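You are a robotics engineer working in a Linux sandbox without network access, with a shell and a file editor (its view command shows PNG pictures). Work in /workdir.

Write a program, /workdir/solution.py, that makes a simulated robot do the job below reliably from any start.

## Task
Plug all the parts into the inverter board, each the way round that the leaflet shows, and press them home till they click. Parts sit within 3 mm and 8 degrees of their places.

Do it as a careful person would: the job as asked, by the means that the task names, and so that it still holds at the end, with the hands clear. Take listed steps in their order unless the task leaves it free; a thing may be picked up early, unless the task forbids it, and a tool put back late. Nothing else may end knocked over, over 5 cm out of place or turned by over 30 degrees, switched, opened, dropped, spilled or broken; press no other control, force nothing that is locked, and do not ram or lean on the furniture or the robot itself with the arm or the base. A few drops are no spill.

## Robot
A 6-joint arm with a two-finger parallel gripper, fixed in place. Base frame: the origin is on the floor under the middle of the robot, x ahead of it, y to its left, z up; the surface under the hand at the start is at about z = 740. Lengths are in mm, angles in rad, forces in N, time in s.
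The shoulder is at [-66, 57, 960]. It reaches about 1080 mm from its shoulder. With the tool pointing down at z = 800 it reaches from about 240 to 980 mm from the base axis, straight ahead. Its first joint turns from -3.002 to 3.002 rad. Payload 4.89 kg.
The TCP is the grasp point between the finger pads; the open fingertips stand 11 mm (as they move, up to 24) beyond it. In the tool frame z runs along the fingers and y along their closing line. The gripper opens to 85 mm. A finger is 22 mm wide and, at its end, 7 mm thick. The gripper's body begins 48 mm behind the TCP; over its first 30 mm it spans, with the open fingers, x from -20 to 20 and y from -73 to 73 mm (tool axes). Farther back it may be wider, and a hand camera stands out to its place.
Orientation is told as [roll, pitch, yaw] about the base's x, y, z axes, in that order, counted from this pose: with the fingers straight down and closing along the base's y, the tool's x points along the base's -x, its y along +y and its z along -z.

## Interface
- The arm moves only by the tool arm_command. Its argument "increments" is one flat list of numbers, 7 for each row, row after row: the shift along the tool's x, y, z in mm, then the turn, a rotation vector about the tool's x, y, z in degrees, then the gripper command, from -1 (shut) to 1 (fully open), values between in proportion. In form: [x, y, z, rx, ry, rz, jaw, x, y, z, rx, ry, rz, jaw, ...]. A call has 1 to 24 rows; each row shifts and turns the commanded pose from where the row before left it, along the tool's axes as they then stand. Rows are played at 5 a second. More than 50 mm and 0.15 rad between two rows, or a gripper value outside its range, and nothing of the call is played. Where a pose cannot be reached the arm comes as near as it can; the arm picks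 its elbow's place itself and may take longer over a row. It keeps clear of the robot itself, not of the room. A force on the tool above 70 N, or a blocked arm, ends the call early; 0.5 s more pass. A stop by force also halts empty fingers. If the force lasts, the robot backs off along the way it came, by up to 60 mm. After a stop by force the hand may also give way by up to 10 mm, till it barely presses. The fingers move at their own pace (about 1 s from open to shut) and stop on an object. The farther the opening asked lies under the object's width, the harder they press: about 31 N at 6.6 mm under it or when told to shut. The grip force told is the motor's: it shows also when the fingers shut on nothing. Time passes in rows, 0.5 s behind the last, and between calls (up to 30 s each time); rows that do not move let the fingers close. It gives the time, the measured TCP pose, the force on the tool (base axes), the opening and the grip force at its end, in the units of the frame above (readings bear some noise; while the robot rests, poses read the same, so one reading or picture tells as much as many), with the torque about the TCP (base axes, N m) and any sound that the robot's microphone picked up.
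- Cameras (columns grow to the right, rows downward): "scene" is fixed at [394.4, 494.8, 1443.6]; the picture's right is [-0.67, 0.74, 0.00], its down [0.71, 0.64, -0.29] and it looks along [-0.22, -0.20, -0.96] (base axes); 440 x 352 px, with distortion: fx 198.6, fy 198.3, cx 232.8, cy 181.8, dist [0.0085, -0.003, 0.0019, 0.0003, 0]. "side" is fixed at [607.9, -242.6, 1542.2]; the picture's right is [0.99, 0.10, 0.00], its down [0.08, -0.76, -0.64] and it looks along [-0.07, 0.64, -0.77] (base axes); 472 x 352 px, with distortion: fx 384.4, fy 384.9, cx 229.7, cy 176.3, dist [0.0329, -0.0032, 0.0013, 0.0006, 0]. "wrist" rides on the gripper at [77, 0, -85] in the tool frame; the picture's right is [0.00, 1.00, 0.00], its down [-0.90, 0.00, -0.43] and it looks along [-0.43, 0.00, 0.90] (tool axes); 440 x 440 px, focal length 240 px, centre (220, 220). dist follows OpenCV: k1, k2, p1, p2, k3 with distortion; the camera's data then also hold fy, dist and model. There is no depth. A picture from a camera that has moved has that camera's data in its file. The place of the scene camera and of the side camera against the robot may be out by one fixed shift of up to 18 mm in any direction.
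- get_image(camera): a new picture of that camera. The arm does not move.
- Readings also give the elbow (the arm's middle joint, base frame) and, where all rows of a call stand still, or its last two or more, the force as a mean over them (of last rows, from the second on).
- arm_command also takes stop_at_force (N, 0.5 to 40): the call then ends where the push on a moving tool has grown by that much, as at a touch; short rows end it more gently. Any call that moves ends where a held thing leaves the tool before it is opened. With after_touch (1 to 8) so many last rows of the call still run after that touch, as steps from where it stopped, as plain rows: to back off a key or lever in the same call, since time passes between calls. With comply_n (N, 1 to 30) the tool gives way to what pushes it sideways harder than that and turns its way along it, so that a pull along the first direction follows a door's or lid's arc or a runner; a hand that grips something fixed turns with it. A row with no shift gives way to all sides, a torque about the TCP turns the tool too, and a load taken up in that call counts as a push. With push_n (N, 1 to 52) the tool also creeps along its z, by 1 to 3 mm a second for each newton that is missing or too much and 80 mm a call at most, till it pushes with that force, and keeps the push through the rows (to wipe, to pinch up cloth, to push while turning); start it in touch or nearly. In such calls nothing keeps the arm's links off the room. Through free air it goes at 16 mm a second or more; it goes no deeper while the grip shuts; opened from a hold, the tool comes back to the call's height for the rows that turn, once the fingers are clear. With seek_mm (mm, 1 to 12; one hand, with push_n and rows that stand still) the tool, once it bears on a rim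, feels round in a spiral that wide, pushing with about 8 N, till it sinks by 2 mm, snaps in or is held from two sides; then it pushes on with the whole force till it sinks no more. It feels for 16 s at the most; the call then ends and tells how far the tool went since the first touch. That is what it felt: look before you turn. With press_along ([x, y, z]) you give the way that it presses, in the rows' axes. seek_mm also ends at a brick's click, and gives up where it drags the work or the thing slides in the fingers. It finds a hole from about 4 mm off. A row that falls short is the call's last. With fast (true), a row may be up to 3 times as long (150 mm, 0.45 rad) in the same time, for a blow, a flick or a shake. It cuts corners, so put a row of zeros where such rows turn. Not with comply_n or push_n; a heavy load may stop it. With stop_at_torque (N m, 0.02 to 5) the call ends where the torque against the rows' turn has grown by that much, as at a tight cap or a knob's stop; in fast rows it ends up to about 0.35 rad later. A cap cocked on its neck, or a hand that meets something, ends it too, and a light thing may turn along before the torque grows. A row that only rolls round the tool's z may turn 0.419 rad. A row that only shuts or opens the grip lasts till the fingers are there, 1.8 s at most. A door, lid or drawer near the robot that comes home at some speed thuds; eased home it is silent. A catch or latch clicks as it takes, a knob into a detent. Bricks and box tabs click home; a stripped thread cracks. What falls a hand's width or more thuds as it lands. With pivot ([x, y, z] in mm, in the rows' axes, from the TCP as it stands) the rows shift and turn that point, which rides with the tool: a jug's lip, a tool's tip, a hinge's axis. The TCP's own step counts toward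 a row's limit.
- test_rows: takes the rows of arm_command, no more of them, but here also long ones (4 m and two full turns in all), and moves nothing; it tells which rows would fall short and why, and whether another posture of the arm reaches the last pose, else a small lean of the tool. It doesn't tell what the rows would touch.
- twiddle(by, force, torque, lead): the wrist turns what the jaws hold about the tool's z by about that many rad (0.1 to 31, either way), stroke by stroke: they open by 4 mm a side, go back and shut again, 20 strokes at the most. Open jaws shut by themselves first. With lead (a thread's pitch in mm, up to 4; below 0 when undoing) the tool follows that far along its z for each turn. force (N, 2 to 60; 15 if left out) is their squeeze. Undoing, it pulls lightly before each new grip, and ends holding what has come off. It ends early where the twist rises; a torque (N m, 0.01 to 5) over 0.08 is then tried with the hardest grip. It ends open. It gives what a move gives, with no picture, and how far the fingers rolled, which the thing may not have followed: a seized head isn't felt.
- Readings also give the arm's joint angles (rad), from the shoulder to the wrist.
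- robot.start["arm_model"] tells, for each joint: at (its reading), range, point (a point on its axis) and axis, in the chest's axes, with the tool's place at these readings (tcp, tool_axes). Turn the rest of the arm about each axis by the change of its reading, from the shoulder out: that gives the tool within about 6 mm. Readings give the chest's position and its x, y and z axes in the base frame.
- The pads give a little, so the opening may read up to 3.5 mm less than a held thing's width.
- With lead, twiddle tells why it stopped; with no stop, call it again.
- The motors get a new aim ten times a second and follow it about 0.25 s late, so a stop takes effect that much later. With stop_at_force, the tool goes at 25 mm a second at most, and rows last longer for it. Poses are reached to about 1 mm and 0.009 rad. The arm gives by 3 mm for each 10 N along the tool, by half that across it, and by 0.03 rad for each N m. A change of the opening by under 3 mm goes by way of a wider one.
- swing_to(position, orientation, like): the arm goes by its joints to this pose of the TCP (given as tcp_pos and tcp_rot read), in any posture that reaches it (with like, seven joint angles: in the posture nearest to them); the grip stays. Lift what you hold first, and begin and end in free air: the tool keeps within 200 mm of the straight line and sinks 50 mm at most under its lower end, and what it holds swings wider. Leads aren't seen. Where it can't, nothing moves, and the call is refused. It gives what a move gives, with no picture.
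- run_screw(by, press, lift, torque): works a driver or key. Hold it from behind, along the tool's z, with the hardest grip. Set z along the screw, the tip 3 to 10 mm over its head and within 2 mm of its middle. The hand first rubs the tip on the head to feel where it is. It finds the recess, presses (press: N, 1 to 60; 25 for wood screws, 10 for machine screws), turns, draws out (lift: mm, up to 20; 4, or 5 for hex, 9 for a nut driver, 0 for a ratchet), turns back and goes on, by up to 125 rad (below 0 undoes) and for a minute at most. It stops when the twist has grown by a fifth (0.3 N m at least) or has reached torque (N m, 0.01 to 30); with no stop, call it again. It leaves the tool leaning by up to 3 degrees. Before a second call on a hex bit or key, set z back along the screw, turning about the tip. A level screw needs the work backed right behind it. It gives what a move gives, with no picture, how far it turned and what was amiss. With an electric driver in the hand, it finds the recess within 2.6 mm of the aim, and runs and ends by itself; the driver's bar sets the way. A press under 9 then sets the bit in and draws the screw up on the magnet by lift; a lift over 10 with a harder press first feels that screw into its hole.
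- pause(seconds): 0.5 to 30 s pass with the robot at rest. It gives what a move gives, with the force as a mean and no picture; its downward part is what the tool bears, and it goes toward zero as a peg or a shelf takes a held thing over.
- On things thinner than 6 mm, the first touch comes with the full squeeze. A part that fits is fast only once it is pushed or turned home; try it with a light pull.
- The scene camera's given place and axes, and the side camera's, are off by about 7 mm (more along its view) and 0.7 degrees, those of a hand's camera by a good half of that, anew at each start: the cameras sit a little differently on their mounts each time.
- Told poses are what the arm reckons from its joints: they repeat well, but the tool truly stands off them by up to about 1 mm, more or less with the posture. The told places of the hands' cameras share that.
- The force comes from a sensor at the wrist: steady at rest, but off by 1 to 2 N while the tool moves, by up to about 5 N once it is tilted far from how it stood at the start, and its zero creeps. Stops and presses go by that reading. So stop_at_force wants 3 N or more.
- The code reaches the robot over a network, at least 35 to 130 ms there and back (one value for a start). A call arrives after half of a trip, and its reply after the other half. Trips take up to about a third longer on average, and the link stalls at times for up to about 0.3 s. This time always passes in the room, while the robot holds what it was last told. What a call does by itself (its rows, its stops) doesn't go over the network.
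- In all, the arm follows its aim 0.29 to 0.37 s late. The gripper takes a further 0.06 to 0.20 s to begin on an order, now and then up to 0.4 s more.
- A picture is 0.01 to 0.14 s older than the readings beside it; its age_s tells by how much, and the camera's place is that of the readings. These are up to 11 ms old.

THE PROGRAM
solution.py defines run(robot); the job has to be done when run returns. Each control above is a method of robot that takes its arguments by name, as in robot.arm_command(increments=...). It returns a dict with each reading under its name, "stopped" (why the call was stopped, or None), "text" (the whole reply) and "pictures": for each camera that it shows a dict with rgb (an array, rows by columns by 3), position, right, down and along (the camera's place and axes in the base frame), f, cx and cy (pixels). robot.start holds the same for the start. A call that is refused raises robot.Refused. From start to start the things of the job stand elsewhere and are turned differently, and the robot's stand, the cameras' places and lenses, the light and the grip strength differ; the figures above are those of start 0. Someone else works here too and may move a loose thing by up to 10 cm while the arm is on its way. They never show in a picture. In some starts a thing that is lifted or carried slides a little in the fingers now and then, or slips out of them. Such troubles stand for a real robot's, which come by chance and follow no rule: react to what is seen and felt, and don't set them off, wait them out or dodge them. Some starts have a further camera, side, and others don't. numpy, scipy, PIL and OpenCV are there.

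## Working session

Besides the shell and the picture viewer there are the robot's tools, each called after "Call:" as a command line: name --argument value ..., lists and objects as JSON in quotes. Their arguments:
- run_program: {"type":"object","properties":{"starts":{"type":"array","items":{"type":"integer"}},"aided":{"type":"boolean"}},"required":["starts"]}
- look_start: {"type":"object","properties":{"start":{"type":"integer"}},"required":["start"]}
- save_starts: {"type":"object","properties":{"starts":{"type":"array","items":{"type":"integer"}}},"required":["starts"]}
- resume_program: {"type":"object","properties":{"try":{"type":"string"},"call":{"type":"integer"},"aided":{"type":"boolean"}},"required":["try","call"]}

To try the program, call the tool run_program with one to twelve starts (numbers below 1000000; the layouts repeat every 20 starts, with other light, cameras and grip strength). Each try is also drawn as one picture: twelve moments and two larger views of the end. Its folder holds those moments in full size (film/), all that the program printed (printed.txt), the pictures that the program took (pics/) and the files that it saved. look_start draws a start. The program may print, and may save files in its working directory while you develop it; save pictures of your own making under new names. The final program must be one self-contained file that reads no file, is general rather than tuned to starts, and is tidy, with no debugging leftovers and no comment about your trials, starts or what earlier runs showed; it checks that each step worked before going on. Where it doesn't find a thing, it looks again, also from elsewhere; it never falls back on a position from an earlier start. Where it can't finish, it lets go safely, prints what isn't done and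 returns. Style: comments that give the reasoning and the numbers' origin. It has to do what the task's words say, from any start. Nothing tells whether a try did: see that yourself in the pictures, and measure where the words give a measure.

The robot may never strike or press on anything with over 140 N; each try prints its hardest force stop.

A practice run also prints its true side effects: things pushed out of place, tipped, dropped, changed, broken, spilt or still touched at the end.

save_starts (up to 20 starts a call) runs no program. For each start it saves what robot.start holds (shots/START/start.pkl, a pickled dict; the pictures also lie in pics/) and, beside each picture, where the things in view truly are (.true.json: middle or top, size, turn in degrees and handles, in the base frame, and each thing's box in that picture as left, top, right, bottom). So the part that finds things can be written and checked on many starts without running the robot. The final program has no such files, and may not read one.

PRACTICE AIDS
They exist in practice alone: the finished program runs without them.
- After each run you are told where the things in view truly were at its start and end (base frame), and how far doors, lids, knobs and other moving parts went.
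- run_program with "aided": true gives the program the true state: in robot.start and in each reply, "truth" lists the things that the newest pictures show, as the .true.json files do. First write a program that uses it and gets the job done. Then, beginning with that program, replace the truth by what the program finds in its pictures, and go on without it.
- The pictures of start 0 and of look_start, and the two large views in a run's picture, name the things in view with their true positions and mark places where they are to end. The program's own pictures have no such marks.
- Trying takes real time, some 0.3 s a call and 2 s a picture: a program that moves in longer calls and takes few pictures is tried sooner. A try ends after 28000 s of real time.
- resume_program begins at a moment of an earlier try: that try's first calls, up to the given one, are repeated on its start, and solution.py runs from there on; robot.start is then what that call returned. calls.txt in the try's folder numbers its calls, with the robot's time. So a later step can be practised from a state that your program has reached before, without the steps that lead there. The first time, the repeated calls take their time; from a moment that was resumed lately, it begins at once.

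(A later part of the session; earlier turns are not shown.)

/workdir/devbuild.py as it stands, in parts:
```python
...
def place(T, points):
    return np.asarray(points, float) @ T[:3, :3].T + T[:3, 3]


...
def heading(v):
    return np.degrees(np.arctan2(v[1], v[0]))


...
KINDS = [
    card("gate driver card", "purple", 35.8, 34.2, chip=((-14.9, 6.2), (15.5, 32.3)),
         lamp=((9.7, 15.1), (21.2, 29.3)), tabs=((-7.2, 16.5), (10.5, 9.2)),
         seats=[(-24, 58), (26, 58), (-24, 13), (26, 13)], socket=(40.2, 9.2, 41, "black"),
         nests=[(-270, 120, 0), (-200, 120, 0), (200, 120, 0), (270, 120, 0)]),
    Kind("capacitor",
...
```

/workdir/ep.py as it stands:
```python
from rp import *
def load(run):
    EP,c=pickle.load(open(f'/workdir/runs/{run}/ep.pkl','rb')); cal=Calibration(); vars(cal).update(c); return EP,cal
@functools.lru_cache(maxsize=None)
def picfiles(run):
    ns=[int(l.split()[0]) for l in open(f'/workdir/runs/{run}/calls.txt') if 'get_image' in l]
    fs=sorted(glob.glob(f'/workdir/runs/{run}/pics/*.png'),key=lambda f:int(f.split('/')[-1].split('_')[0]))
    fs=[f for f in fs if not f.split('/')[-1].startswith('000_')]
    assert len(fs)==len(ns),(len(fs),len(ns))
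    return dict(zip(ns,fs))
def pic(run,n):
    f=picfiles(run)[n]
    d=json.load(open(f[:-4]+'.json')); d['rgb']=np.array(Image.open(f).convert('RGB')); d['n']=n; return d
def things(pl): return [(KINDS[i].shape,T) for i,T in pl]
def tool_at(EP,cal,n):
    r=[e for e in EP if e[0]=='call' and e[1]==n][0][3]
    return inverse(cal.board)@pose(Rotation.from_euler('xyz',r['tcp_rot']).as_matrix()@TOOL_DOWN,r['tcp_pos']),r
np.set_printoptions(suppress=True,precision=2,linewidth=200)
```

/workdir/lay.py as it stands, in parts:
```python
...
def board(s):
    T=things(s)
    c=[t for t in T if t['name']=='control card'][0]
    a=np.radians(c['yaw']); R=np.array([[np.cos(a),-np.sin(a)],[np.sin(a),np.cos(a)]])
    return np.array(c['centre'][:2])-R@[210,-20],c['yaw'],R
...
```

View /workdir/v/a.png

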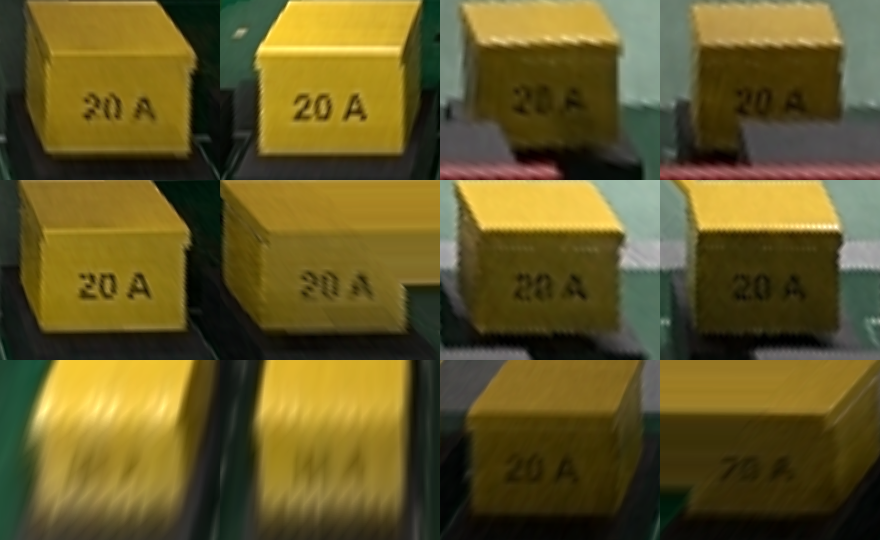

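```bash
cd /workdir && sed -n '139,222p' runs/020_start29/log.txt | cut -c1-190
```

```text
      #231 truth-expected [-0.21 0.10 -0.41] tilt 0/1 | -result [-0.26 0.37 1.07] tilt 0/1
    held [-0.21 -0.09 -0.10 0.33 -0.52 0.08] [4242 0.60 0.04]
      #233 truth-expected [0.46 0.94 1.27] tilt 0/1 | -result [0.33 0.78 1.41] tilt 0/1
  lined up shift [0.29 -0.06 0.23] off [-0.33 0.89 -0.72 0.57 -0.52 0.04] aim-tool [0.34 -0.44 0.31]
  before touch [-0.17 -0.03 9.7 0.15 -0.29 0.00]
  touch True False [0.03 0.37 4.7 0.15 -0.29 0.00] [-0.40 3.7 0.20]
  seek None False [-1.45 0.22 4.6 -0.13 0.18 2.16] [-1.60 3.3 9.4]
    held [0.15 -0.00 0.02 -0.17 0.19 0.18] [4240 0.60 0.08]
      #238 truth-expected [0.20 0.61 1.64] tilt 1/1 | -result [0.21 0.69 1.51] tilt 1/1
  not in [-1.45 0.72 4.2 -0.29 0.28 2.01]
    held [-0.02 0.08 -0.04 -0.04 -0.13 -0.13] [4246 0.59 0.05]
      #240 truth-expected [-0.26 0.81 1.34] tilt 1/1 | -result [-0.19 0.75 1.34] tilt 1/1
    held [0.07 -0.11 -0.28 -0.68 -0.33 0.54] [4276 0.59 0.04]
      #242 truth-expected [0.59 0.42 0.79] tilt 1/1 | -result [0.42 0.24 0.60] tilt 1/1
  lined up shift [-0.03 0.01 0.13] off [0.79 1.33 -2.80 0.48 -0.15 -1.32] aim-tool [-0.69 -0.91 2.81]
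  before touch [0.96 0.65 7.4 -0.01 0.07 -0.84]
  touch True False [0.56 0.05 4.9 -0.01 0.07 -0.84] [-0.50 4.2 -0.30]
  seek None False [2.67 0.61 3.6 0.67 0.95 -0.81] [-2.00 4.6 6.3]
    held [-0.33 -0.18 0.54 0.02 2.67 0.34] [4120 0.62 0.07]
      #247 truth-expected [-0.52 -1.38 1.64] tilt 8/2 | -result [-0.58 -1.04 2.19] tilt 8/3
  not in [3.1 -0.02 2.62 -1.68 2.24 -0.95]
    held [0.73 -0.11 -0.35 -0.84 2.01 0.94] [4076 0.64 0.06]
      #249 truth-expected [-0.44 -0.54 1.44] tilt 7/3 | -result [-0.57 -0.46 0.63] tilt 7/4
    held [0.34 -0.03 -0.24 -0.63 0.33 0.60] [4086 0.63 0.07]
      #251 truth-expected [-0.57 -0.42 1.17] tilt 4/2 | -result [-0.61 -0.42 0.76] tilt 4/2
  lined up shift [0.27 0.12 0.04] off [1.33 -0.22 -1.87 0.13 0.47 -0.96] aim-tool [-1.94 0.35 2.15]
  before touch [0.30 0.17 7.5 0.87 0.64 -0.04]
  touch True False [0.30 0.28 5.7 0.76 0.66 0.01] [-0.50 3.7 -0.60]
  seek None False [4.1 -2.38 4.9 0.29 2.46 2.12] [-5.7 4.5 6.1]
    held [-0.04 0.40 0.94 0.42 -0.25 -1.32] [4050 0.63 0.08]
      #256 truth-expected [-0.24 0.25 0.39] tilt 4/3 | -result [0.32 0.92 0.91] tilt 4/4
  not in [3.6 -2.40 4.0 0.75 3.2 3.3]
    held [0.03 0.04 0.10 0.73 0.19 -0.82] [4038 0.65 0.11]
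      #258 truth-expected [0.21 0.76 1.34] tilt 3/3 | -result [0.26 0.86 1.36] tilt 3/4
capacitor: the capacitor would not go in; looking again.
    held [-0.12 0.10 0.06 0.29 -0.20 -0.35] [4040 0.67 -0.18]
      #261 truth-expected [-0.37 0.59 1.73] tilt 1/2 | -result [-0.27 0.55 1.87] tilt 1/2
    held [0.47 -0.06 -0.59 0.38 0.05 -0.10] [4087 0.65 -0.11]
      #263 truth-expected [-0.19 0.32 1.64] tilt 1/2 | -result [-0.31 0.12 0.93] tilt 1/2
  lined up shift [0.00 0.02 -0.10] off [0.58 0.44 -0.54 0.22 -0.23 0.50] aim-tool [-0.31 -0.08 1.26]
  before touch [0.37 -0.17 8.7 0.04 -0.14 0.21]
  touch True False [0.65 -0.15 5.8 -0.08 -0.14 0.14] [-0.30 3.4 0.70]
  seek None False [-1.14 -0.46 6.0 -0.32 0.09 0.82] [-3.4 3.1 5.9]
    held [0.09 -0.06 -0.15 0.98 -0.21 -0.41] [4109 0.64 -0.13]
      #268 truth-expected [-0.02 0.23 1.06] tilt 1/2 | -result [-0.11 0.17 0.90] tilt 1/2
  not in [-0.73 0.25 5.5 -0.26 0.11 2.73]
    held [0.02 0.02 0.01 0.51 0.04 -0.36] [4108 0.64 -0.12]
      #270 truth-expected [-0.06 0.77 1.01] tilt 1/2 | -result [-0.04 0.79 1.00] tilt 1/2
    held [0.02 0.07 -0.06 0.59 -0.05 -0.58] [4114 0.64 -0.12]
      #272 truth-expected [-0.25 0.34 0.41] tilt 1/2 | -result [-0.19 0.28 0.37] tilt 1/2
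  lined up shift [0.05 0.19 -0.10] off [1.34 1.05 -2.98 0.03 0.02 1.60] aim-tool [-1.22 -1.27 3.1]
  before touch [0.95 0.08 7.3 -0.00 -0.03 0.70]
  touch True False [0.96 0.08 6.0 -0.00 -0.03 0.70] [-0.70 3.2 -0.00]
  seek None False [-2.07 -1.50 5.6 -0.70 0.04 3.7] [-0.80 -0.20 9.6]
    held [0.02 -0.12 -0.03 -0.47 -0.05 0.61] [4118 0.65 -0.12]
      #277 truth-expected [0.09 -0.08 0.82] tilt 2/2 | -result [-0.03 -0.06 0.79] tilt 2/2
  not in [-1.82 -0.82 5.6 -0.68 0.01 3.2]
    held [0.19 -0.02 -0.13 -0.20 0.13 0.24] [4127 0.65 -0.12]
      #279 truth-expected [-0.01 0.22 0.86] tilt 1/2 | -result [-0.03 0.22 0.64] tilt 1/2
    held [-0.39 0.06 0.34 -0.29 -0.20 -0.02] [4102 0.64 -0.14]
      #281 truth-expected [-0.35 0.49 0.81] tilt 0/3 | -result [-0.27 0.53 1.32] tilt 0/3
  lined up shift [-0.08 0.03 -0.16] off [0.60 2.20 -2.87 0.84 -0.13 -1.37] aim-tool [-0.72 -1.73 2.34]
    held [0.19 0.02 -0.20 -0.07 0.08 -0.01] [4117 0.63 -0.14]
      #283 truth-expected [-0.26 0.38 1.22] tilt 0/3 | -result [-0.26 0.32 0.95] tilt 0/3
  lined up shift [-0.03 0.18 -0.04] off [0.52 2.24 -2.62 0.77 -0.07 -0.88] aim-tool [-0.69 -1.73 2.53]
  before touch [0.07 0.78 7.6 0.84 -0.16 -0.89]
  touch True False [0.05 0.70 5.8 0.73 -0.12 -0.89] [0.10 4.0 -0.20]
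  seek None False [-0.06 0.22 5.7 0.50 -0.46 -1.92] [1.70 4.3 8.1]
    held [-0.09 -0.01 0.07 -0.42 -0.17 0.28] [4117 0.63 -0.16]
      #288 truth-expected [0.34 0.80 0.89] tilt 0/3 | -result [0.34 0.81 1.00] tilt 0/3
  not in [0.05 0.68 5.3 0.57 -0.51 -2.49]
    held [0.14 -0.04 -0.11 -0.24 0.11 0.26] [4123 0.64 -0.16]
      #290 truth-expected [-0.55 0.22 1.33] tilt 0/3 | -result [-0.59 0.22 1.15] tilt 0/3
    held [-0.76 0.12 1.79 0.33 1.85 -0.14] [3918 0.70 0.18]
      #294 truth-expected [1.31 0.42 -0.93] tilt 4/4 | -result [0.21 0.28 0.66] tilt 4/5
  laid [-0.35 0.29 -0.22]
capacitor 708
  fit 1 [-134 135 21.6] [0.01 0.01 1.00] dbt,lead,str [0.89 120 2.25]
  fit 2 [-133 135 22.8] [-0.00 0.00 1.00] dbt,lead,str [0.26 714 2.22]
  fit 3 [-133 135 22.6] [0.01 -0.01 1.00] dbt,lead,str [0.19 1596 2.21]
      #309 truth-inspected [0.36 0.07 0.32] tilt 0/1
  plan seat [-94.0 -36.0 38.0] 4.3 30.0 [6.0 6.0] lean [14.0 15.0]
  last look [0.34 -0.17 0.16 0.07 -0.55 0.06] [0.83 0.89 0.44]
  at part False [-0.09 -0.31 -0.17]
```

```bash
cd /workdir && sed -n '118,138p' runs/020_start29/log.txt | cut -c1-170; cat > t_roll.py <<'EOF'
from ep import *
import os
for run in [r for r in sorted(os.listdir('runs')) if r[:3] in sys.argv[1].split(',')]:
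    EP,cal=load(run); truth=None; out=[]; last=-9
    for e in EP:
        if e[0]=='pic': truth=e[2]
        if e[0]=='held' and KINDS[e[2]].name=='capacitor' and e[6] is not None:
            T=cal.board@e[6]; m=place(T,KINDS[e[2]].shape.middle)
            ts=[t for t in truth if 'capac' in t['name']]
            if not ts: continue
            t=min(ts,key=lambda t:np.linalg.norm(t['centre']-m))
            d=(t['yaw']-heading(T[:3,0])+180)%360-180
            out.append(('| #%d '%e[1] if e[1]-last>8 else '')+'%.0f'%d); last=e[1]
    print(run,' '.join(out))
EOF
OMP_NUM_THREADS=1 python3 t_roll.py 014,020
```

```text
  fit 9 [-49.1 39.3 45.9] [-0.66 -0.75 0.02] dbt,lead,str [0.60 69.5 2.20]
      #192 truth-inspected [0.29 0.07 0.12] tilt 90/89
  plan floor [-15.2 156 14.9] 16.2 30.0 [6.0 6.0] lean [31.0 30.0]
  last look [0.04 0.15 0.15 0.06 0.05 0.12] [0.81 0.95 0.76]
  at part False [0.45 -0.41 0.20]
  width 29.6 30.0 [0.10 1.30 -0.50]
    held [0.44 -0.27 1.31 -0.72 -0.67 -0.80] [4720 0.89 0.65]
      #204 truth-expected [-0.80 0.69 -0.27] tilt 91/90 | -result [0.23 0.41 0.66] tilt 91/91
  laid [0.27 0.70 -0.41]
capacitor 474
  fit 1 [-28.7 164 13.0] [-0.77 -0.64 0.01] dbt,lead,str [1.44 0.74 2.33]
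  fit 2 [-29.7 164 14.8] [-0.94 0.35 0.02] dbt,lead,str [1.02 18.9 2.35]
  fit 3 [-29.5 164 14.8] [-0.92 0.40 0.01] dbt,lead,str [0.94 24.3 2.37]
  fit 4 [-29.6 164 14.9] [-0.72 -0.70 0.01] dbt,lead,str [1.15 9.4 2.40]
  fit 5 [-29.6 164 14.8] [0.19 0.98 0.01] dbt,lead,str [0.25 84.2 1.99]
      #220 truth-inspected [-0.12 0.06 0.20] tilt 90/90
  plan seat [-94.0 -36.0 38.0] 5.8 30.0 [6.0 6.0] lean [30.0 60.0]
  last look [-0.10 -0.03 0.09 0.16 -0.18 0.06] [0.73 0.86 0.41]
  at part False [0.20 -0.13 0.12]
  width 29.6 30.0 [-0.90 1.70 -1.10]
    held [-1.17 -0.12 0.95 0.80 -1.01 -0.34] [4224 0.61 0.09]
014_start11 | #151 0 -0 | #179 1 1 | #205 1 0
014_start14 | #151 -1 -1 | #177 -0 -0 | #206 -2 -0
014_start15 | #155 1 1 | #186 0 1 | #212 -1 -1
014_start16 | #152 -0 0 | #178 1 1 | #206 -1 -0
014_start18 | #154 0 1 | #183 -1 -1 | #209 -1 -1
014_start19 | #154 -1 0 | #181 -0 1 | #208 -1 0
014_start3 | #152 -0 0 | #179 -1 -2 | #205 -1 -2
014_start6 | #156 -0 1 | #182 -0 -0 | #209 -0 0
014_start8 | #155 1 1 | #181 -1 -2 | #208 -0 7 | #238 -1 -2
014_start9 | #151 -4 -4 | #178 -1 -1 | #204 0 -0
020_start20 | #154 0 0 | #181 -0 -0 | #208 -0 1
020_start22 | #154 -1 -1 | #180 -2 -1 | #208 -1 -1
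020_start24 | #162 -1 -2 | #190 -1 -1 | #230 -2 | #253 0 0
020_start25 | #146 0 -1 | #174 -0 0 | #202 -1 -1
020_start27 | #154 -0 | #177 1 3 0 0 1 -0 0 | #241 -16 -17 -16 -14 -17 -13 -14 -14 -14 -13 -12 -13 -13 -13 | #301 -1 -0 | #327 1 -0 | #355 1 1
020_start29 | #204 -1 | #231 -135 -135 -136 -135 -135 -136 -135 -134 -135 -137 -137 -138 -139 -139 -140 -139 -139 -139 -139 -139 -138 -140 | #321 0 0 | #347 -1 0 | #375 -1 -1
020_start30 | #172 -1 -1 | #200 -1 0 | #264 2 1
020_start32 | #154 1 1 | #193 -0 -0 | #222 1 2
020_start33 | #154 -1 -0 | #182 -0 -0 | #210 1 1
020_start34 | #155 -0 -0 | #181 1 0 | #257 1 2
```

```bash
cd /workdir && wc -l src/* && cat build.py && ls runs | tail -15
```

```text
    44 src/a2_paints.py
    78 src/a_geometry.py
   213 src/b_shapes.py
    60 src/c_kinematics.py
   239 src/d_things.py
   259 src/e_pictures.py
   140 src/f_board.py
   265 src/g_parts.py
   118 src/h_arm.py
   162 src/i_room.py
   289 src/j_grasps.py
   598 src/k_job.py
  2465 total
import glob,sys,os
src=''.join(open(f).read() for f in ['src/a_geometry.py','src/a2_paints.py']+[f for f in sorted(glob.glob('src/[b-z]*.py'))])
dev=src+'\n\ndef log(*args):\n    print(*args)\n'
open('devbuild.py','w').write(dev)
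if sys.argv[1:]: src=dev+''.join(open(f).read() for f in sys.argv[1:])
else: src=''.join(l for l in src.splitlines(True) if not l.strip().startswith('log(') and not l.rstrip().endswith('# dev'))
open('solution.py','w').write(src)
016_start7
017_start7
018_start3
018_start7
019_start7
020_start20
020_start22
020_start24
020_start25
020_start27
020_start29
020_start30
020_start32
020_start33
020_start34
```

```bash
cd /workdir && cat src/k_job.py
```

```text
# ======================================================================================
# The job
# ======================================================================================

SQUEEZE = 8.0  # asking for this much under a part's width gives the full grip
TOUCH = 5.0  # N; well over the sensor's error in motion
PUSH, HARD_PUSH = 19.0, 30.0  # N; the parts click at 10 to 14 N, more when they go in askew
CLICK_TRAVEL = 3.0  # from where a socket's catch begins to bear till the part is home
EMPTY = 5.0  # fingers that shut farther than this hold no part
LIGHT_PULL = 7.0  # N; a part that has not clicked comes out with less
HOVER = 45.0  # pins this far over a socket or a nest are over all that stands round it
# Coloured parts first: once they are accounted for, they can't be taken for the dark ones.
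SEARCH_ORDER = sorted(KINDS, key=lambda kind: (kind.paint == "black", kind.paint == "navy"))
SURVEY_POINTS = np.array([(-340, 20, 10.0), (0, 150, 10), (340, 20, 10)])
LOOKOUTS = np.array([(x, y, 10.0) for x in (-380, 0, 380) for y in (-170, 110)])


class Part:
    def __init__(self, kind, T):
        self.kind, self.pose, self.home, self.pressed, self.troubles = kind, T, False, False, 0

    @property
    def middle(self):
        return place(self.pose, self.kind.shape.middle)


class Job:
    def __init__(self, robot):
        self.robot, self.calibration = robot, Calibration()
        self.arm, self.rng = Arm(robot, self.calibration), np.random.default_rng(0)
        self.parts = []
        self.held, self.grip = None, None  # the part in the hand, and its pose in the tool's frame
        self.last_seen = []  # where parts were that have gone
        self.refuted = []  # parts that close views did not bear out
        self.mishaps = []  # tool poses at which a step has failed

    # ---- What is where ----

    def placed(self, *without):
        return [(part.kind.shape, part.pose) for part in self.parts if part not in (*without, self.held)]

    def room(self, *without):
        return Room(self.calibration, self.placed(*without), self.mishaps)

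    def loose(self, kind=None):
        return [part for part in self.parts if not part.home and kind in (None, part.kind)]

    def missing(self, kind):
        return len(kind.seats) - sum(part.kind is kind for part in self.parts)

    def any_missing(self):
        return any(map(self.missing, KINDS))

    def forget(self, part):
        self.parts.remove(part)
        self.last_seen.append(part.middle)

    def refute(self, part):
        self.forget(part)
        self.refuted.append(part)

    def vacant(self, poses, part, *without):
        """Those poses into which a part can be lowered without meeting another."""
        others = Blocks([(TABLE_SHAPE, pose()), *self.placed(part, *without)])
        skin = part.kind.shape.skin(3.5)[0][:, :3]
        return [T for T in poses
                if min(others.gaps(place(T, skin) + height * Z, 0, 3).min() for height in (8, 25, HOVER)) > 2]

    def seats_for(self, part, *without):
        return both_ways(self.vacant(part.kind.seats, part, *without), part.kind.reversible)

    def nests_for(self, part):
        return both_ways(self.vacant(part.kind.nests, part), not part.kind.keyed)

    # ---- Getting about, and looking ----

    def load(self):
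        return place(self.grip, self.held.kind.shape.corners) if self.held else None

    def opening(self):
        return self.arm.width if self.held else self.arm.opening

    def go(self, goal):
        route = self.room().route(self.arm.aim, goal, self.opening(), self.load())
        if route is None:
            raise Trouble("there is no clear way")
        self.arm.travel(route)

    def look(self, point, distances, merit, *at):
        """Goes to a good viewpoint for a point, or for the part there, and takes a view."""
        unknown = [(ON_BOARD, pose())] * self.any_missing()
        room = Room(self.calibration, self.placed() + unknown)
        for farther, hidden in ((1, 0.3), (1.3, 0.3), (1, 0.6), (1.7, 0.3), (1.3, 1), (2, 1)):
            poses = self.room(*at).viewpoints(self.arm.tool, point, np.multiply(distances, farther), merit,
                                              self.rng, hidden)
            for T in itertools.islice(poses, 25):
                route = room.route(self.arm.aim, T, FULL_OPENING)
                if route:
                    self.arm.travel(route)
                    return self.arm.view()
        raise Trouble("there is nowhere to look from")

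    def look_round(self, point, distances, count):
        views = []
        for _ in range(count):
            views.append(self.look(point, distances, lambda _, toward: novelty(toward, point, views) + 3 * toward[:, 2]))
        return views

    def survey(self):
        return [view for point in SURVEY_POINTS for view in self.look_round(point, (320, 380), 2)]

    def find_board(self):
        """Finds the board from afar; where that fails, again with the hand raised and turned."""
        arm, pictures = self.arm, self.robot.start["pictures"]
        first = arm.measured
        for degrees in (0, 70, -70, 140):
            self.calibration.board = pose()
            T = pose(turn(Z, degrees) @ first[:3, :3], first[:3, 3] + 80 * Z)
            if degrees and joints_for(T) is not None:
                arm.move(shifted(arm.aim, (T[2, 3] - arm.aim[2, 3]) * Z))
                arm.move(T)
                pictures = {camera: arm.picture(camera) for camera in pictures}
            self.calibration.board, match = board_roughly(pictures.values(), (200, 0), 1300, 10, range(0, 360, 5))
            # The board matches by 0.7 to 0.85.
            views = self.calibrate_on_board() if match > 0.5 else []
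            log('rough', match)
            if views:
                return views
        raise Trouble("the board was not found")

    def calibrate_on_board(self):
        """Looks from above, then from all round. Gives the views, or none if the board does not fit them."""
        calibration, middle = self.calibration, np.array([0, 0, 45.0])
        views = [self.look(middle + 40 * Y, (400, 440), lambda axes, toward: 8 * toward[:, 2] + np.abs(axes[:, 0, 1]))]
        headings = heading(calibration.board[:3, 0]) + np.arange(-7, 8)
        calibration.board, _ = board_roughly([views[0].picture], calibration.board[:2, 3], 560, 4, headings)
        views[0].settle()
        # About 0.7 of the edges are met where the board is, and 0.25 by chance.
        if calibrate(views, calibration, [20, 6, 3, 0]) < 0.35:
            return []

        def unlike(axes, toward):
            """Turned far from the views before, and tilted by about 30 degrees."""
            turned = np.min([angles_to(axes, view.tool[:3, :3]) for view in views], axis=0)
            return turned / 70 - 1.5 * np.abs(axes[:, 2, 2] + 0.85) + toward[:, 2]

        for _ in range(5):
            views.append(self.look(middle, (210, 270), unlike))
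        met = calibrate(views, calibration, [10, 5, 2, 0, 0, 0])
        log('board', met, calibration.board[:3, 3], twist_between(pose(), calibration.mount_error) * np.repeat([1, 57.3], 3))
        return views if met > 0.45 else []

    def take_stock(self, views):
        """Drops the loose parts that the views show to have gone, and adds those that are missing."""
        def sight(point, known, within=np.inf):
            nearest = sorted((view for view in views if view.shows(point[None])[0] and
                              np.linalg.norm(view.eye - point) < within),
                             key=lambda view: np.linalg.norm(view.eye - point))
            return Sight(nearest[:4], known, point, self.rng)

        def near(point, parts):
            return any(np.linalg.norm(point - part.middle) < 18 for part in parts)

        for part in self.loose():
            if sight(part.middle, self.placed(part), 420).denies(part.kind.shape, part.pose):
                log('  gone', part.kind.name, part.middle)
                self.forget(part)
        for kind in SEARCH_ORDER:
            if not self.missing(kind):
                continue
            known = self.placed()
            # Against the dark nests and the board a part's colour hardly stands out.
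            points = [place(T, kind.shape.middle) for T in kind.nests + kind.seats]
            points += likely_places(kind, views, known, self.missing(kind) + 3)
            fits = [Fit(kind, sight(point, known)) for point in points if not near(point, self.parts)]
            for fit in sorted(fits, key=lambda fit: -fit.strength):
                part = Part(kind, fit.pose)
                doubtful = near(part.middle, [other for other in self.refuted if other.kind is kind])
                if self.missing(kind) and fit.strength > 1 + 0.5 * doubtful and not near(part.middle, self.parts):
                    self.parts.append(part)
                    log('  found', kind.name, part.middle, part.pose[2, :3], np.array([fit.strength, fit.fitting, fit.gain, fit.edges_met]))

    def search(self):
        """Looks for the missing parts: first where they were, then all over the table."""
        here = self.arm.tool[:3, 3]
        lookouts = sorted(LOOKOUTS, key=lambda point: -np.linalg.norm(point - here))
        while self.any_missing() and lookouts:
            self.take_stock(self.look_round((self.last_seen or lookouts).pop(), (250, 330), 3))
        self.last_seen = []

    def inspect(self, part):
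        """Takes close views of a part till its pose, and which way round it is, are sure."""
        kind, views, fit, misses = part.kind, [], None, 0

        def merit(_, toward):
            return novelty(toward, part.middle, views) + (2 * telling(kind, fit.pose, fit.rival, toward) if fit else 0)

        for _ in range(9):
            views.append(self.look(part.middle, (160, 200), merit, part))
            known = self.placed(part)
            if len(views) > 1 and Sight(views[-1:], known, part.middle, self.rng).denies(kind.shape, part.pose):
                log('  denied')
                views = views[-1:]  # it has been moved since the views before
            fit = Fit(kind, Sight(views, known, part.middle, self.rng), [part.pose])
            log('  fit', len(views), place(fit.pose, kind.shape.middle), fit.pose[2, :3], 'dbt,lead,str', np.array([fit.doubt, fit.lead, fit.strength]))
            if fit.strength < 1.0:
                misses += 1
            elif len(views) > 1:
                part.pose = fit.pose
                if len(views) >= 3 and fit.doubt < 0.35 and fit.lead > 80:
                    break
            if misses == 2:
                self.refute(part)
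                raise Trouble(f"the {kind.name} is not where it was")
        self.check_neighbours(part, views)

    def check_neighbours(self, part, views):
        for other in self.loose():
            if other is not part and np.linalg.norm(other.middle - part.middle) < 130:
                sight = Sight(views, self.placed(other), other.middle, self.rng)
                fit = Fit(other.kind, sight, [other.pose])
                if fit.strength > 1.2 and fit.doubt < 0.6:
                    other.pose = fit.pose
                elif sight.denies(other.kind.shape, other.pose):
                    self.forget(other)
                    raise Trouble(f"the {other.kind.name} beside it is not where it was")

    # ---- Handling ----

    def reach_down(self, tool):
        """Lowers the fingers beside a part. A stop at speed may be a mere jolt, so it tries again slowly."""
        arm = self.arm
        for speed in (25, 8):
            arm.feel_toward(tool, TOUCH, speed)
            log('  at part', arm.stopped, twist_between(tool, arm.tool)[:3])
            if apart(arm.tool, tool)[0] < 2.5:
                return
        if apart(arm.tool, tool)[0] > 3.5:
            raise Trouble("the fingers met something on the way down")

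    def pick_up(self, part, move):
        arm, kind = self.arm, part.kind
        opening = move.width + 2 * move.slacks[0]
        arm.set_opening(opening)
        self.go(stand_off(kind, part.pose, part.pose @ move.hold, move.width))
        # A last look shows that it is still there, and where as this posture of the arm sees it.
        view = arm.view()
        sight = Sight([view], self.placed(part), part.middle, self.rng)
        belief = part.pose, np.diag(np.repeat([0.8, np.radians(1)], 3) ** -2)
        T, _, edges_met = sight.sharpen(kind.shape, part.pose, belief)
        seen, fitting, gain = sight.support(kind.shape, T)
        log('  last look', twist_between(part.pose, T, kind.shape.middle) * np.repeat([1, 57.3], 3), np.array([edges_met, fitting, gain]))
        if seen > 150 and fitting + gain + edges_met < 0.8:
            raise Trouble(f"the {kind.name} has moved")
        tool = T @ move.hold
        arm.move(arm.aim_for(stand_off(kind, T, tool, move.width), view.tool))
        self.reach_down(arm.aim_for(tool, arm.tool))
        grip = inverse(arm.tool) @ T
        arm.set_opening(max(move.width - SQUEEZE, 0))
        width = arm.width
        log('  width', arm.width, move.width, arm.force)
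        if not -4 < width - move.width < 3:
            arm.set_opening(opening)
            raise Trouble(f"the fingers shut at {width:.0f} mm, not on the {kind.name}")
        # The pads have centred and squared the part. Told to shut, they grip it hardest.
        planned = inverse(move.hold)
        self.held, self.grip = part, shifted(planned, twist_between(planned, grip, kind.shape.middle)[:3] * (1, 0, 1))
        arm.set_opening(0)
        arm.move(shifted(arm.aim, (kind.pin_length + 10) * Z), 6)

    def check_grip(self):
        """Takes a view, and finds in it how the part sits in the hand."""
        part, view = self.held, self.arm.view()
        T = held_pose(part.kind, view, self.placed(), view.tool @ self.grip, self.rng)
        if T is None or self.arm.width < EMPTY:
            raise Trouble(f"the {part.kind.name} is not in the hand as it was")
        self.grip, part.pose = inverse(view.tool) @ T, T
        return view

    def slack_at(self, goal):
        """The best slack for letting go at a goal with the present grip, and the gap that it leaves."""
        gaps = [min(slack, goal.clearance(inverse(self.grip), self.arm.width, slack)) for slack in SLACKS]
        return SLACKS[np.argmax(gaps)], max(gaps)

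    def line_up(self, goal):
        """Brings the pins to just over their holes. Gives the part's pose when it is fully in."""
        arm, part, target = self.arm, self.held, goal.pose
        over = (part.kind.pin_length + 3) * Z
        for _ in range(4):
            if self.slack_at(goal)[1] < 0.3:
                raise Trouble(f"the {part.kind.name} has slid, and the fingers no longer fit beside it")
            if arm.feel_toward(shifted(target, over) @ inverse(self.grip), TOUCH, 25):
                log('  touched early', (arm.tool @ self.grip)[2, 3] - target[2, 3] - part.kind.pin_length)
                arm.move(shifted(arm.aim, 4 * Z))
< truncated lines 296-299 >
..., over))
            log('  lined up', 'shift', shift, 'off', twist_between(shifted(target, over), part.pose) * np.repeat([1, 57.3], 3), 'aim-tool', (arm.aim - view.tool)[:3, 3])
            if off < 3.5 and angle < 4:
                arm.move(arm.aim_for(shifted(target, over) @ inverse(self.grip), view.tool))
                return target
        raise Trouble(f"the {part.kind.name} could not be lined up")

    def height_over(self, target):
        return (self.arm.tool @ self.grip)[2, 3] - target[2, 3]

    def feel_in(self, target, force):
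        """Feels round for the holes, and pushes on into them."""
        arm = self.arm
        arm.play([arm.aim], push_n=force, seek_mm=4, press_along=(-arm.aim[2, :3]).tolist())
        log('  seek', arm.why[:90], arm.clicked, twist_between(target, arm.tool @ self.grip) * np.repeat([1, 57.3], 3), arm.force)
        arm.play([arm.tool])

    def push_till_click(self):
        """Pushes step by step: under a long hard push the part would be driven up between the pads."""
        arm = self.arm
        before = arm.tool @ self.grip
        # The arm gives by 0.3 to 0.6 mm for each newton, so these come to 30 N or more.
        for step in (7, 4, 4, 4):
            arm.feel_toward(shifted(arm.aim, -step * Z), HARD_PUSH, 10)
            log('  pushed', arm.clicked, -self.height_over(before), arm.force)
            if arm.clicked or arm.force[2] > HARD_PUSH or self.height_over(before) < -CLICK_TRAVEL - 2:
                break
        arm.play([arm.tool])
        if not arm.clicked:
            # Then the part has stayed where it was, and the fingers have slid down it.
            self.grip = inverse(arm.tool) @ shifted(arm.tool @ self.grip, -self.height_over(before) * Z)

    def push_in(self, target, clicks):
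        """Puts the pins into their holes; in a socket it pushes on to the click. True if it went home."""
        arm, entered = self.arm, self.held.kind.pin_length - 2.5
        arm.clicked = False
        log('  before touch', twist_between(target, arm.tool @ self.grip) * np.repeat([1, 57.3], 3))
        # So far that it touches also if the part sits higher in the hand than it seems to.
        arm.feel_toward(shifted(arm.aim, -(self.height_over(target) + 9) * Z), TOUCH + 1, 10)
        log('  touch', arm.stopped, arm.clicked, twist_between(target, arm.tool @ self.grip) * np.repeat([1, 57.3], 3), arm.force)
        if not clicks:
            if self.height_over(target) > entered:
                self.feel_in(target, TOUCH + 4)
            return self.height_over(target) < entered
        if not arm.clicked and self.height_over(target) > entered:
            self.feel_in(target, PUSH)
        if not arm.clicked and self.height_over(target) < entered:
            self.push_till_click()
        return arm.clicked

    def put_in(self, goal):
        """Puts the held part into a seat or a nest."""
        arm, part = self.arm, self.held
        pins = part.kind.pin_length
        self.go(shifted(goal.pose, (pins + HOVER) * Z) @ inverse(self.grip))
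        self.check_grip()
        for attempt in range(3):
            target = self.line_up(goal)
            if self.push_in(target, goal.use == "seat"):
                part.home = goal.use == "seat"
                break
            # With its pins in but no click, it is let go and then pressed with the fingertips.
            self.check_grip()
            log('  not in', twist_between(target, part.pose) * np.repeat([1, 57.3], 3))
            if attempt and stands_in(part.pose, [target], pins - 2, 4) is not None:
                break
            if arm.feel_toward(shifted(arm.aim, (pins + 6 + target[2, 3] - part.pose[2, 3]) * Z), LIGHT_PULL, 8):
                log('  holds')
                break
            self.check_grip()
        else:
            raise Trouble(f"the {part.kind.name} would not go in")
        self.let_go(goal)

    def lay_down(self, goal):
        arm = self.arm
        self.go(shifted(goal.pose, (HOVER + 10) * Z) @ inverse(self.grip))
        self.check_grip()
        if arm.feel_toward(shifted(goal.pose, 12 * Z) @ inverse(self.grip), TOUCH, 25):
            arm.move(shifted(arm.aim, 10 * Z))
            raise Trouble("something lies where the part was to be laid")
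        arm.feel_toward(shifted(arm.aim, -18 * Z), TOUCH - 1, 8)
        log('  laid', twist_between(goal.pose, arm.tool @ self.grip)[:3])
        self.let_go(goal)

    def let_go(self, goal):
        arm, part, width = self.arm, self.held, self.arm.width
        arm.set_opening(width + 2 * self.slack_at(goal)[0])
        self.held, part.pose = None, goal.pose
        arm.move(stand_off(part.kind, part.pose, arm.aim, width), 8)
        self.withdraw()

    def withdraw(self):
        """Takes the empty hand straight up over everything, and opens it."""
        self.arm.move(self.room().raised(self.arm.aim, 110, self.arm.opening), 25)
        self.arm.set_opening(FULL_OPENING)

    def press_home(self, part, seat):
        """Presses with the shut fingertips on a part that stands in its socket."""
        arm, kind = self.arm, part.kind
        room, top = self.room(part), place(seat, kind.height * Z)
        # The fingers shut along the board, so that both tips bear on a card's upper edge.
        tools = [pose(turn(Z, yaw) @ TOOL_DOWN, top + fingertip(0) * Z) for yaw in (90, -90, 0, 180)]
        tool = max(tools, key=lambda T: min(*room.gaps([T], 0), 5))
        arm.set_opening(0)
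        self.go(shifted(tool, (kind.pin_length + 10) * Z))
        arm.clicked = False
        arm.feel_toward(shifted(tool, -(3 + 0.4 * HARD_PUSH) * Z), HARD_PUSH, 8)
        log('  pressed', arm.clicked, twist_between(tool, arm.tool)[:3])
        if not arm.clicked and arm.tool[2, 3] - tool[2, 3] > CLICK_TRAVEL:
            raise Trouble(f"the {kind.name} could not be pressed home")
        part.pose, part.home, part.pressed = seat, True, True
        self.withdraw()

    def set_aside(self):
        """Puts the held part down with the grip that it has: in a nest, lying, or else as it is."""
        part, room = self.held, self.room()
        spot = free_spots(room, part.middle + self.rng.normal(0, 300, 3))[0]
        as_it_is = turned_poses(part.kind, part.pose, spot)
        for use, poses in (("nest", self.nests_for(part)), ("floor", lying_poses(part.kind, spot)), ("floor", as_it_is)):
            goals = [Stop(room, part.kind, T, use) for T in poses]
            goals = [goal for goal in goals if self.slack_at(goal)[1] > 0.5]
            if goals:
                goal = max(goals, key=lambda goal: -(goal.pose @ inverse(self.grip))[2, 2])
                try:
                    return self.put_in(goal) if use == "nest" else self.lay_down(goal)
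                except Trouble as trouble:
                    if not self.still_held():
                        raise trouble
        raise Trouble(f"there is nowhere to put the {part.kind.name}")

    def set_down_here(self):
        """The last resort: lowers the held part onto whatever is under it, and lets go."""
        arm, part = self.arm, self.held
        try:
            arm.feel_toward(shifted(arm.aim, -(place(arm.tool, self.load())[:, 2].min() + 20) * Z), TOUCH, 25)
        finally:
            self.held, part.pose = None, arm.tool @ self.grip
            self.forget(part)
            arm.set_opening(arm.width + 2 * SLACKS[1])

    def still_held(self):
        """Lets the fingers shut as far as they can. If they are empty, the part is lost."""
        if self.held:
            self.arm.play([self.arm.aim] * 3)
            if self.arm.width < EMPTY:
                self.held.pose = self.arm.tool @ self.grip
                self.held.pose[2, 3] = floor_under(self.held.middle)
                self.forget(self.held)
                self.held = None
        return self.held is not None

    def recover(self):
        """Ends with the hand empty, open and over everything."""
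        for put_down in (self.set_aside, self.set_aside, self.set_aside, self.set_down_here):
            try:
                if self.still_held():
                    put_down()
                return self.withdraw()
            except Trouble as trouble:
                print(f"While clearing up: {trouble}.")

    # ---- The steps ----

    def carry(self, part, move):
        log('  plan', move.goal.use, move.goal.pose[:3, 3], round(move.cost, 1), move.width, move.slacks, 'lean', np.degrees(np.arccos([-(T @ move.hold)[2, 2] - 1e-9 for T in (part.pose, move.goal.pose)])).round())
        start = part.pose
        try:
            self.pick_up(part, move)
            if move.goal.use == "floor":
                self.lay_down(move.goal)
            else:
                self.put_in(move.goal)
        except Trouble:
            self.mishaps += [T @ move.hold for T in (start, move.goal.pose)[:1 + bool(self.held)]]
            raise

    def nudge(self, part):
        """Slides a part that can't be gripped to a freer place. It is then looked for anew."""
        arm = self.arm
        push = plan_nudge(self.room(part), part.kind, part.pose, self.rng)
        if push is None:
            raise Trouble(f"the fingers can't get at the {part.kind.name}")
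        start, end = push
        log('  nudge', start[:3, 3], (end - start)[:3, 3], start[:3, 2])
        self.mishaps.append(start)
        arm.set_opening(0)
        self.go(self.room().raised(start, place(part.pose, part.kind.shape.corners)[:, 2].max() + 12, 0))
        self.reach_down(start)
        arm.feel_toward(end, 2 * TOUCH, 25)
        log('  nudged', arm.stopped, (arm.tool - start)[:3, 3])
        part.pose = shifted(part.pose, (arm.tool - start)[:3, 3] * (1, 1, 0))
        self.forget(part)
        arm.move(shifted(arm.aim, 3 * unit((start - end)[:3, 3])))
        self.withdraw()

    def plan(self, part, *without):
        return plan_move(self.room(part, *without), part.kind, part.pose, self.seats_for(part, *without),
                         self.nests_for(part))

    def make_room(self, part):
        """Moves away a loose part that keeps the hand from this one or its seat; or else this one."""
        places = np.array([part.middle, *[seat[:3, 3] for seat in part.kind.seats]])
        near = [other for other in self.loose()
                if other is not part and np.linalg.norm(places - other.middle, axis=1).min() < 110]
        culprit = part
        if near and self.plan(part, *near).goal:
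            near.sort(key=lambda other: np.linalg.norm(places - other.middle, axis=1).min())
            culprit = next((other for other in near if self.plan(part, other).goal), near[0])
            self.inspect(culprit)
        move = plan_removal(self.room(culprit), culprit.kind, culprit.pose, self.nests_for(culprit), part.middle)
        return self.carry(culprit, move) if move.goal else self.nudge(culprit)

    def advance(self, kind):
        """Takes one part of a kind a step toward its seat."""
        if self.any_missing():
            self.search()
        if not self.loose(kind):
            raise Trouble(f"a {kind.name} is missing")
        # One that lies on the board is in the way; one on its side needs the most room to go in.
        part = min(self.loose(kind), key=lambda part: (part.troubles, floor_under(part.middle) < PCB_TOP, part.pose[2, 2] > 0.7,
                                                       np.linalg.norm(part.middle - self.arm.tool[:3, 3])))
        try:
            self.inspect(part)
            # One that stands in its socket is pressed, unless it leans much: then it is taken out
            # and put in anew. Where the one fails, the other gets its turn.
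            seat = stands_in(part.pose, self.seats_for(part), kind.pin_length - 1, (9, 14, 0)[part.troubles % 3])
            if seat is not None:
                return self.press_home(part, seat)
            move = self.plan(part)
            return self.carry(part, move) if move.goal else self.make_room(part)
        except Trouble:
            part.troubles += 1
            if part.troubles >= 6 and part in self.parts and part is not self.held:
                self.refute(part)  # it may not be what it seemed
            raise

    def left(self, kind):
        return len(kind.seats) - sum(part.home for part in self.parts if part.kind is kind)

    def attempt(self, kind, step, *args):
        """Runs a step. Where it fails, it clears up, so that another try can follow."""
        try:
            step(*args)
            return True
        except Trouble as trouble:
            print(f"{kind.name}: {trouble}; looking again.")
            self.recover()
            return False

    def plug_in(self, kind):
        failures = 0
        for _ in range(10 + 4 * len(kind.seats)):
            if not self.left(kind):
                return
            log(kind.name, round(self.arm.time))
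            if failures and failures % 3 == 0:
                # Things may no longer be where they are thought to be.
                self.attempt(kind, lambda: self.take_stock(self.survey()))
            failures = 0 if self.attempt(kind, self.advance, kind) else failures + 1

    def all_home(self):
        """Looks over the board. A part that has gone is to be found again; one that leans is pressed."""
        views, leaning = self.look_round(np.array([0, 0, 50.0]), (220, 260), 3), []
        for part in [part for part in self.parts if part.home]:
            sight = Sight(views, self.placed(part), part.middle, self.rng)
            shape, top = part.kind.shape, part.kind.height * Z
            seen = sight.sharpen(shape, sight.climb(shape, np.array([part.pose] * 12), NEAR_SEARCH)[0])[0]
            log('  final', part.kind.name, np.array(sight.support(shape, part.pose)), place(seen, top) - place(part.pose, top))
            if sight.denies(shape, part.pose):
                self.forget(part)
            # From here the top of a part that is home seldom shows more than 2 mm out of place.
            elif np.linalg.norm(place(seen, top) - place(part.pose, top)) > 2.4 and not part.pressed:
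                leaning.append(part)
        for part in leaning:
            part.home, part.troubles = False, 1
            self.attempt(part.kind, self.press_home, part, part.pose)
        return not leaning and not any(map(self.left, KINDS))

    def work(self):
        views = self.find_board() + self.survey()
        balance_colours(views, self.calibration)
        self.take_stock(views)
        for _ in range(3):
            for kind in KINDS:
                self.plug_in(kind)
            if self.all_home():
                break

    def run(self):
        try:
            self.work()
        except Trouble as trouble:
            print(f"Giving up: {trouble}.")
        undone = [f"{self.left(kind)} x {kind.name}" for kind in KINDS if self.left(kind)]
        print("Not plugged in: " + ", ".join(undone) if undone else "All parts are plugged in.")


def run(robot):
    Job(robot).run()
```

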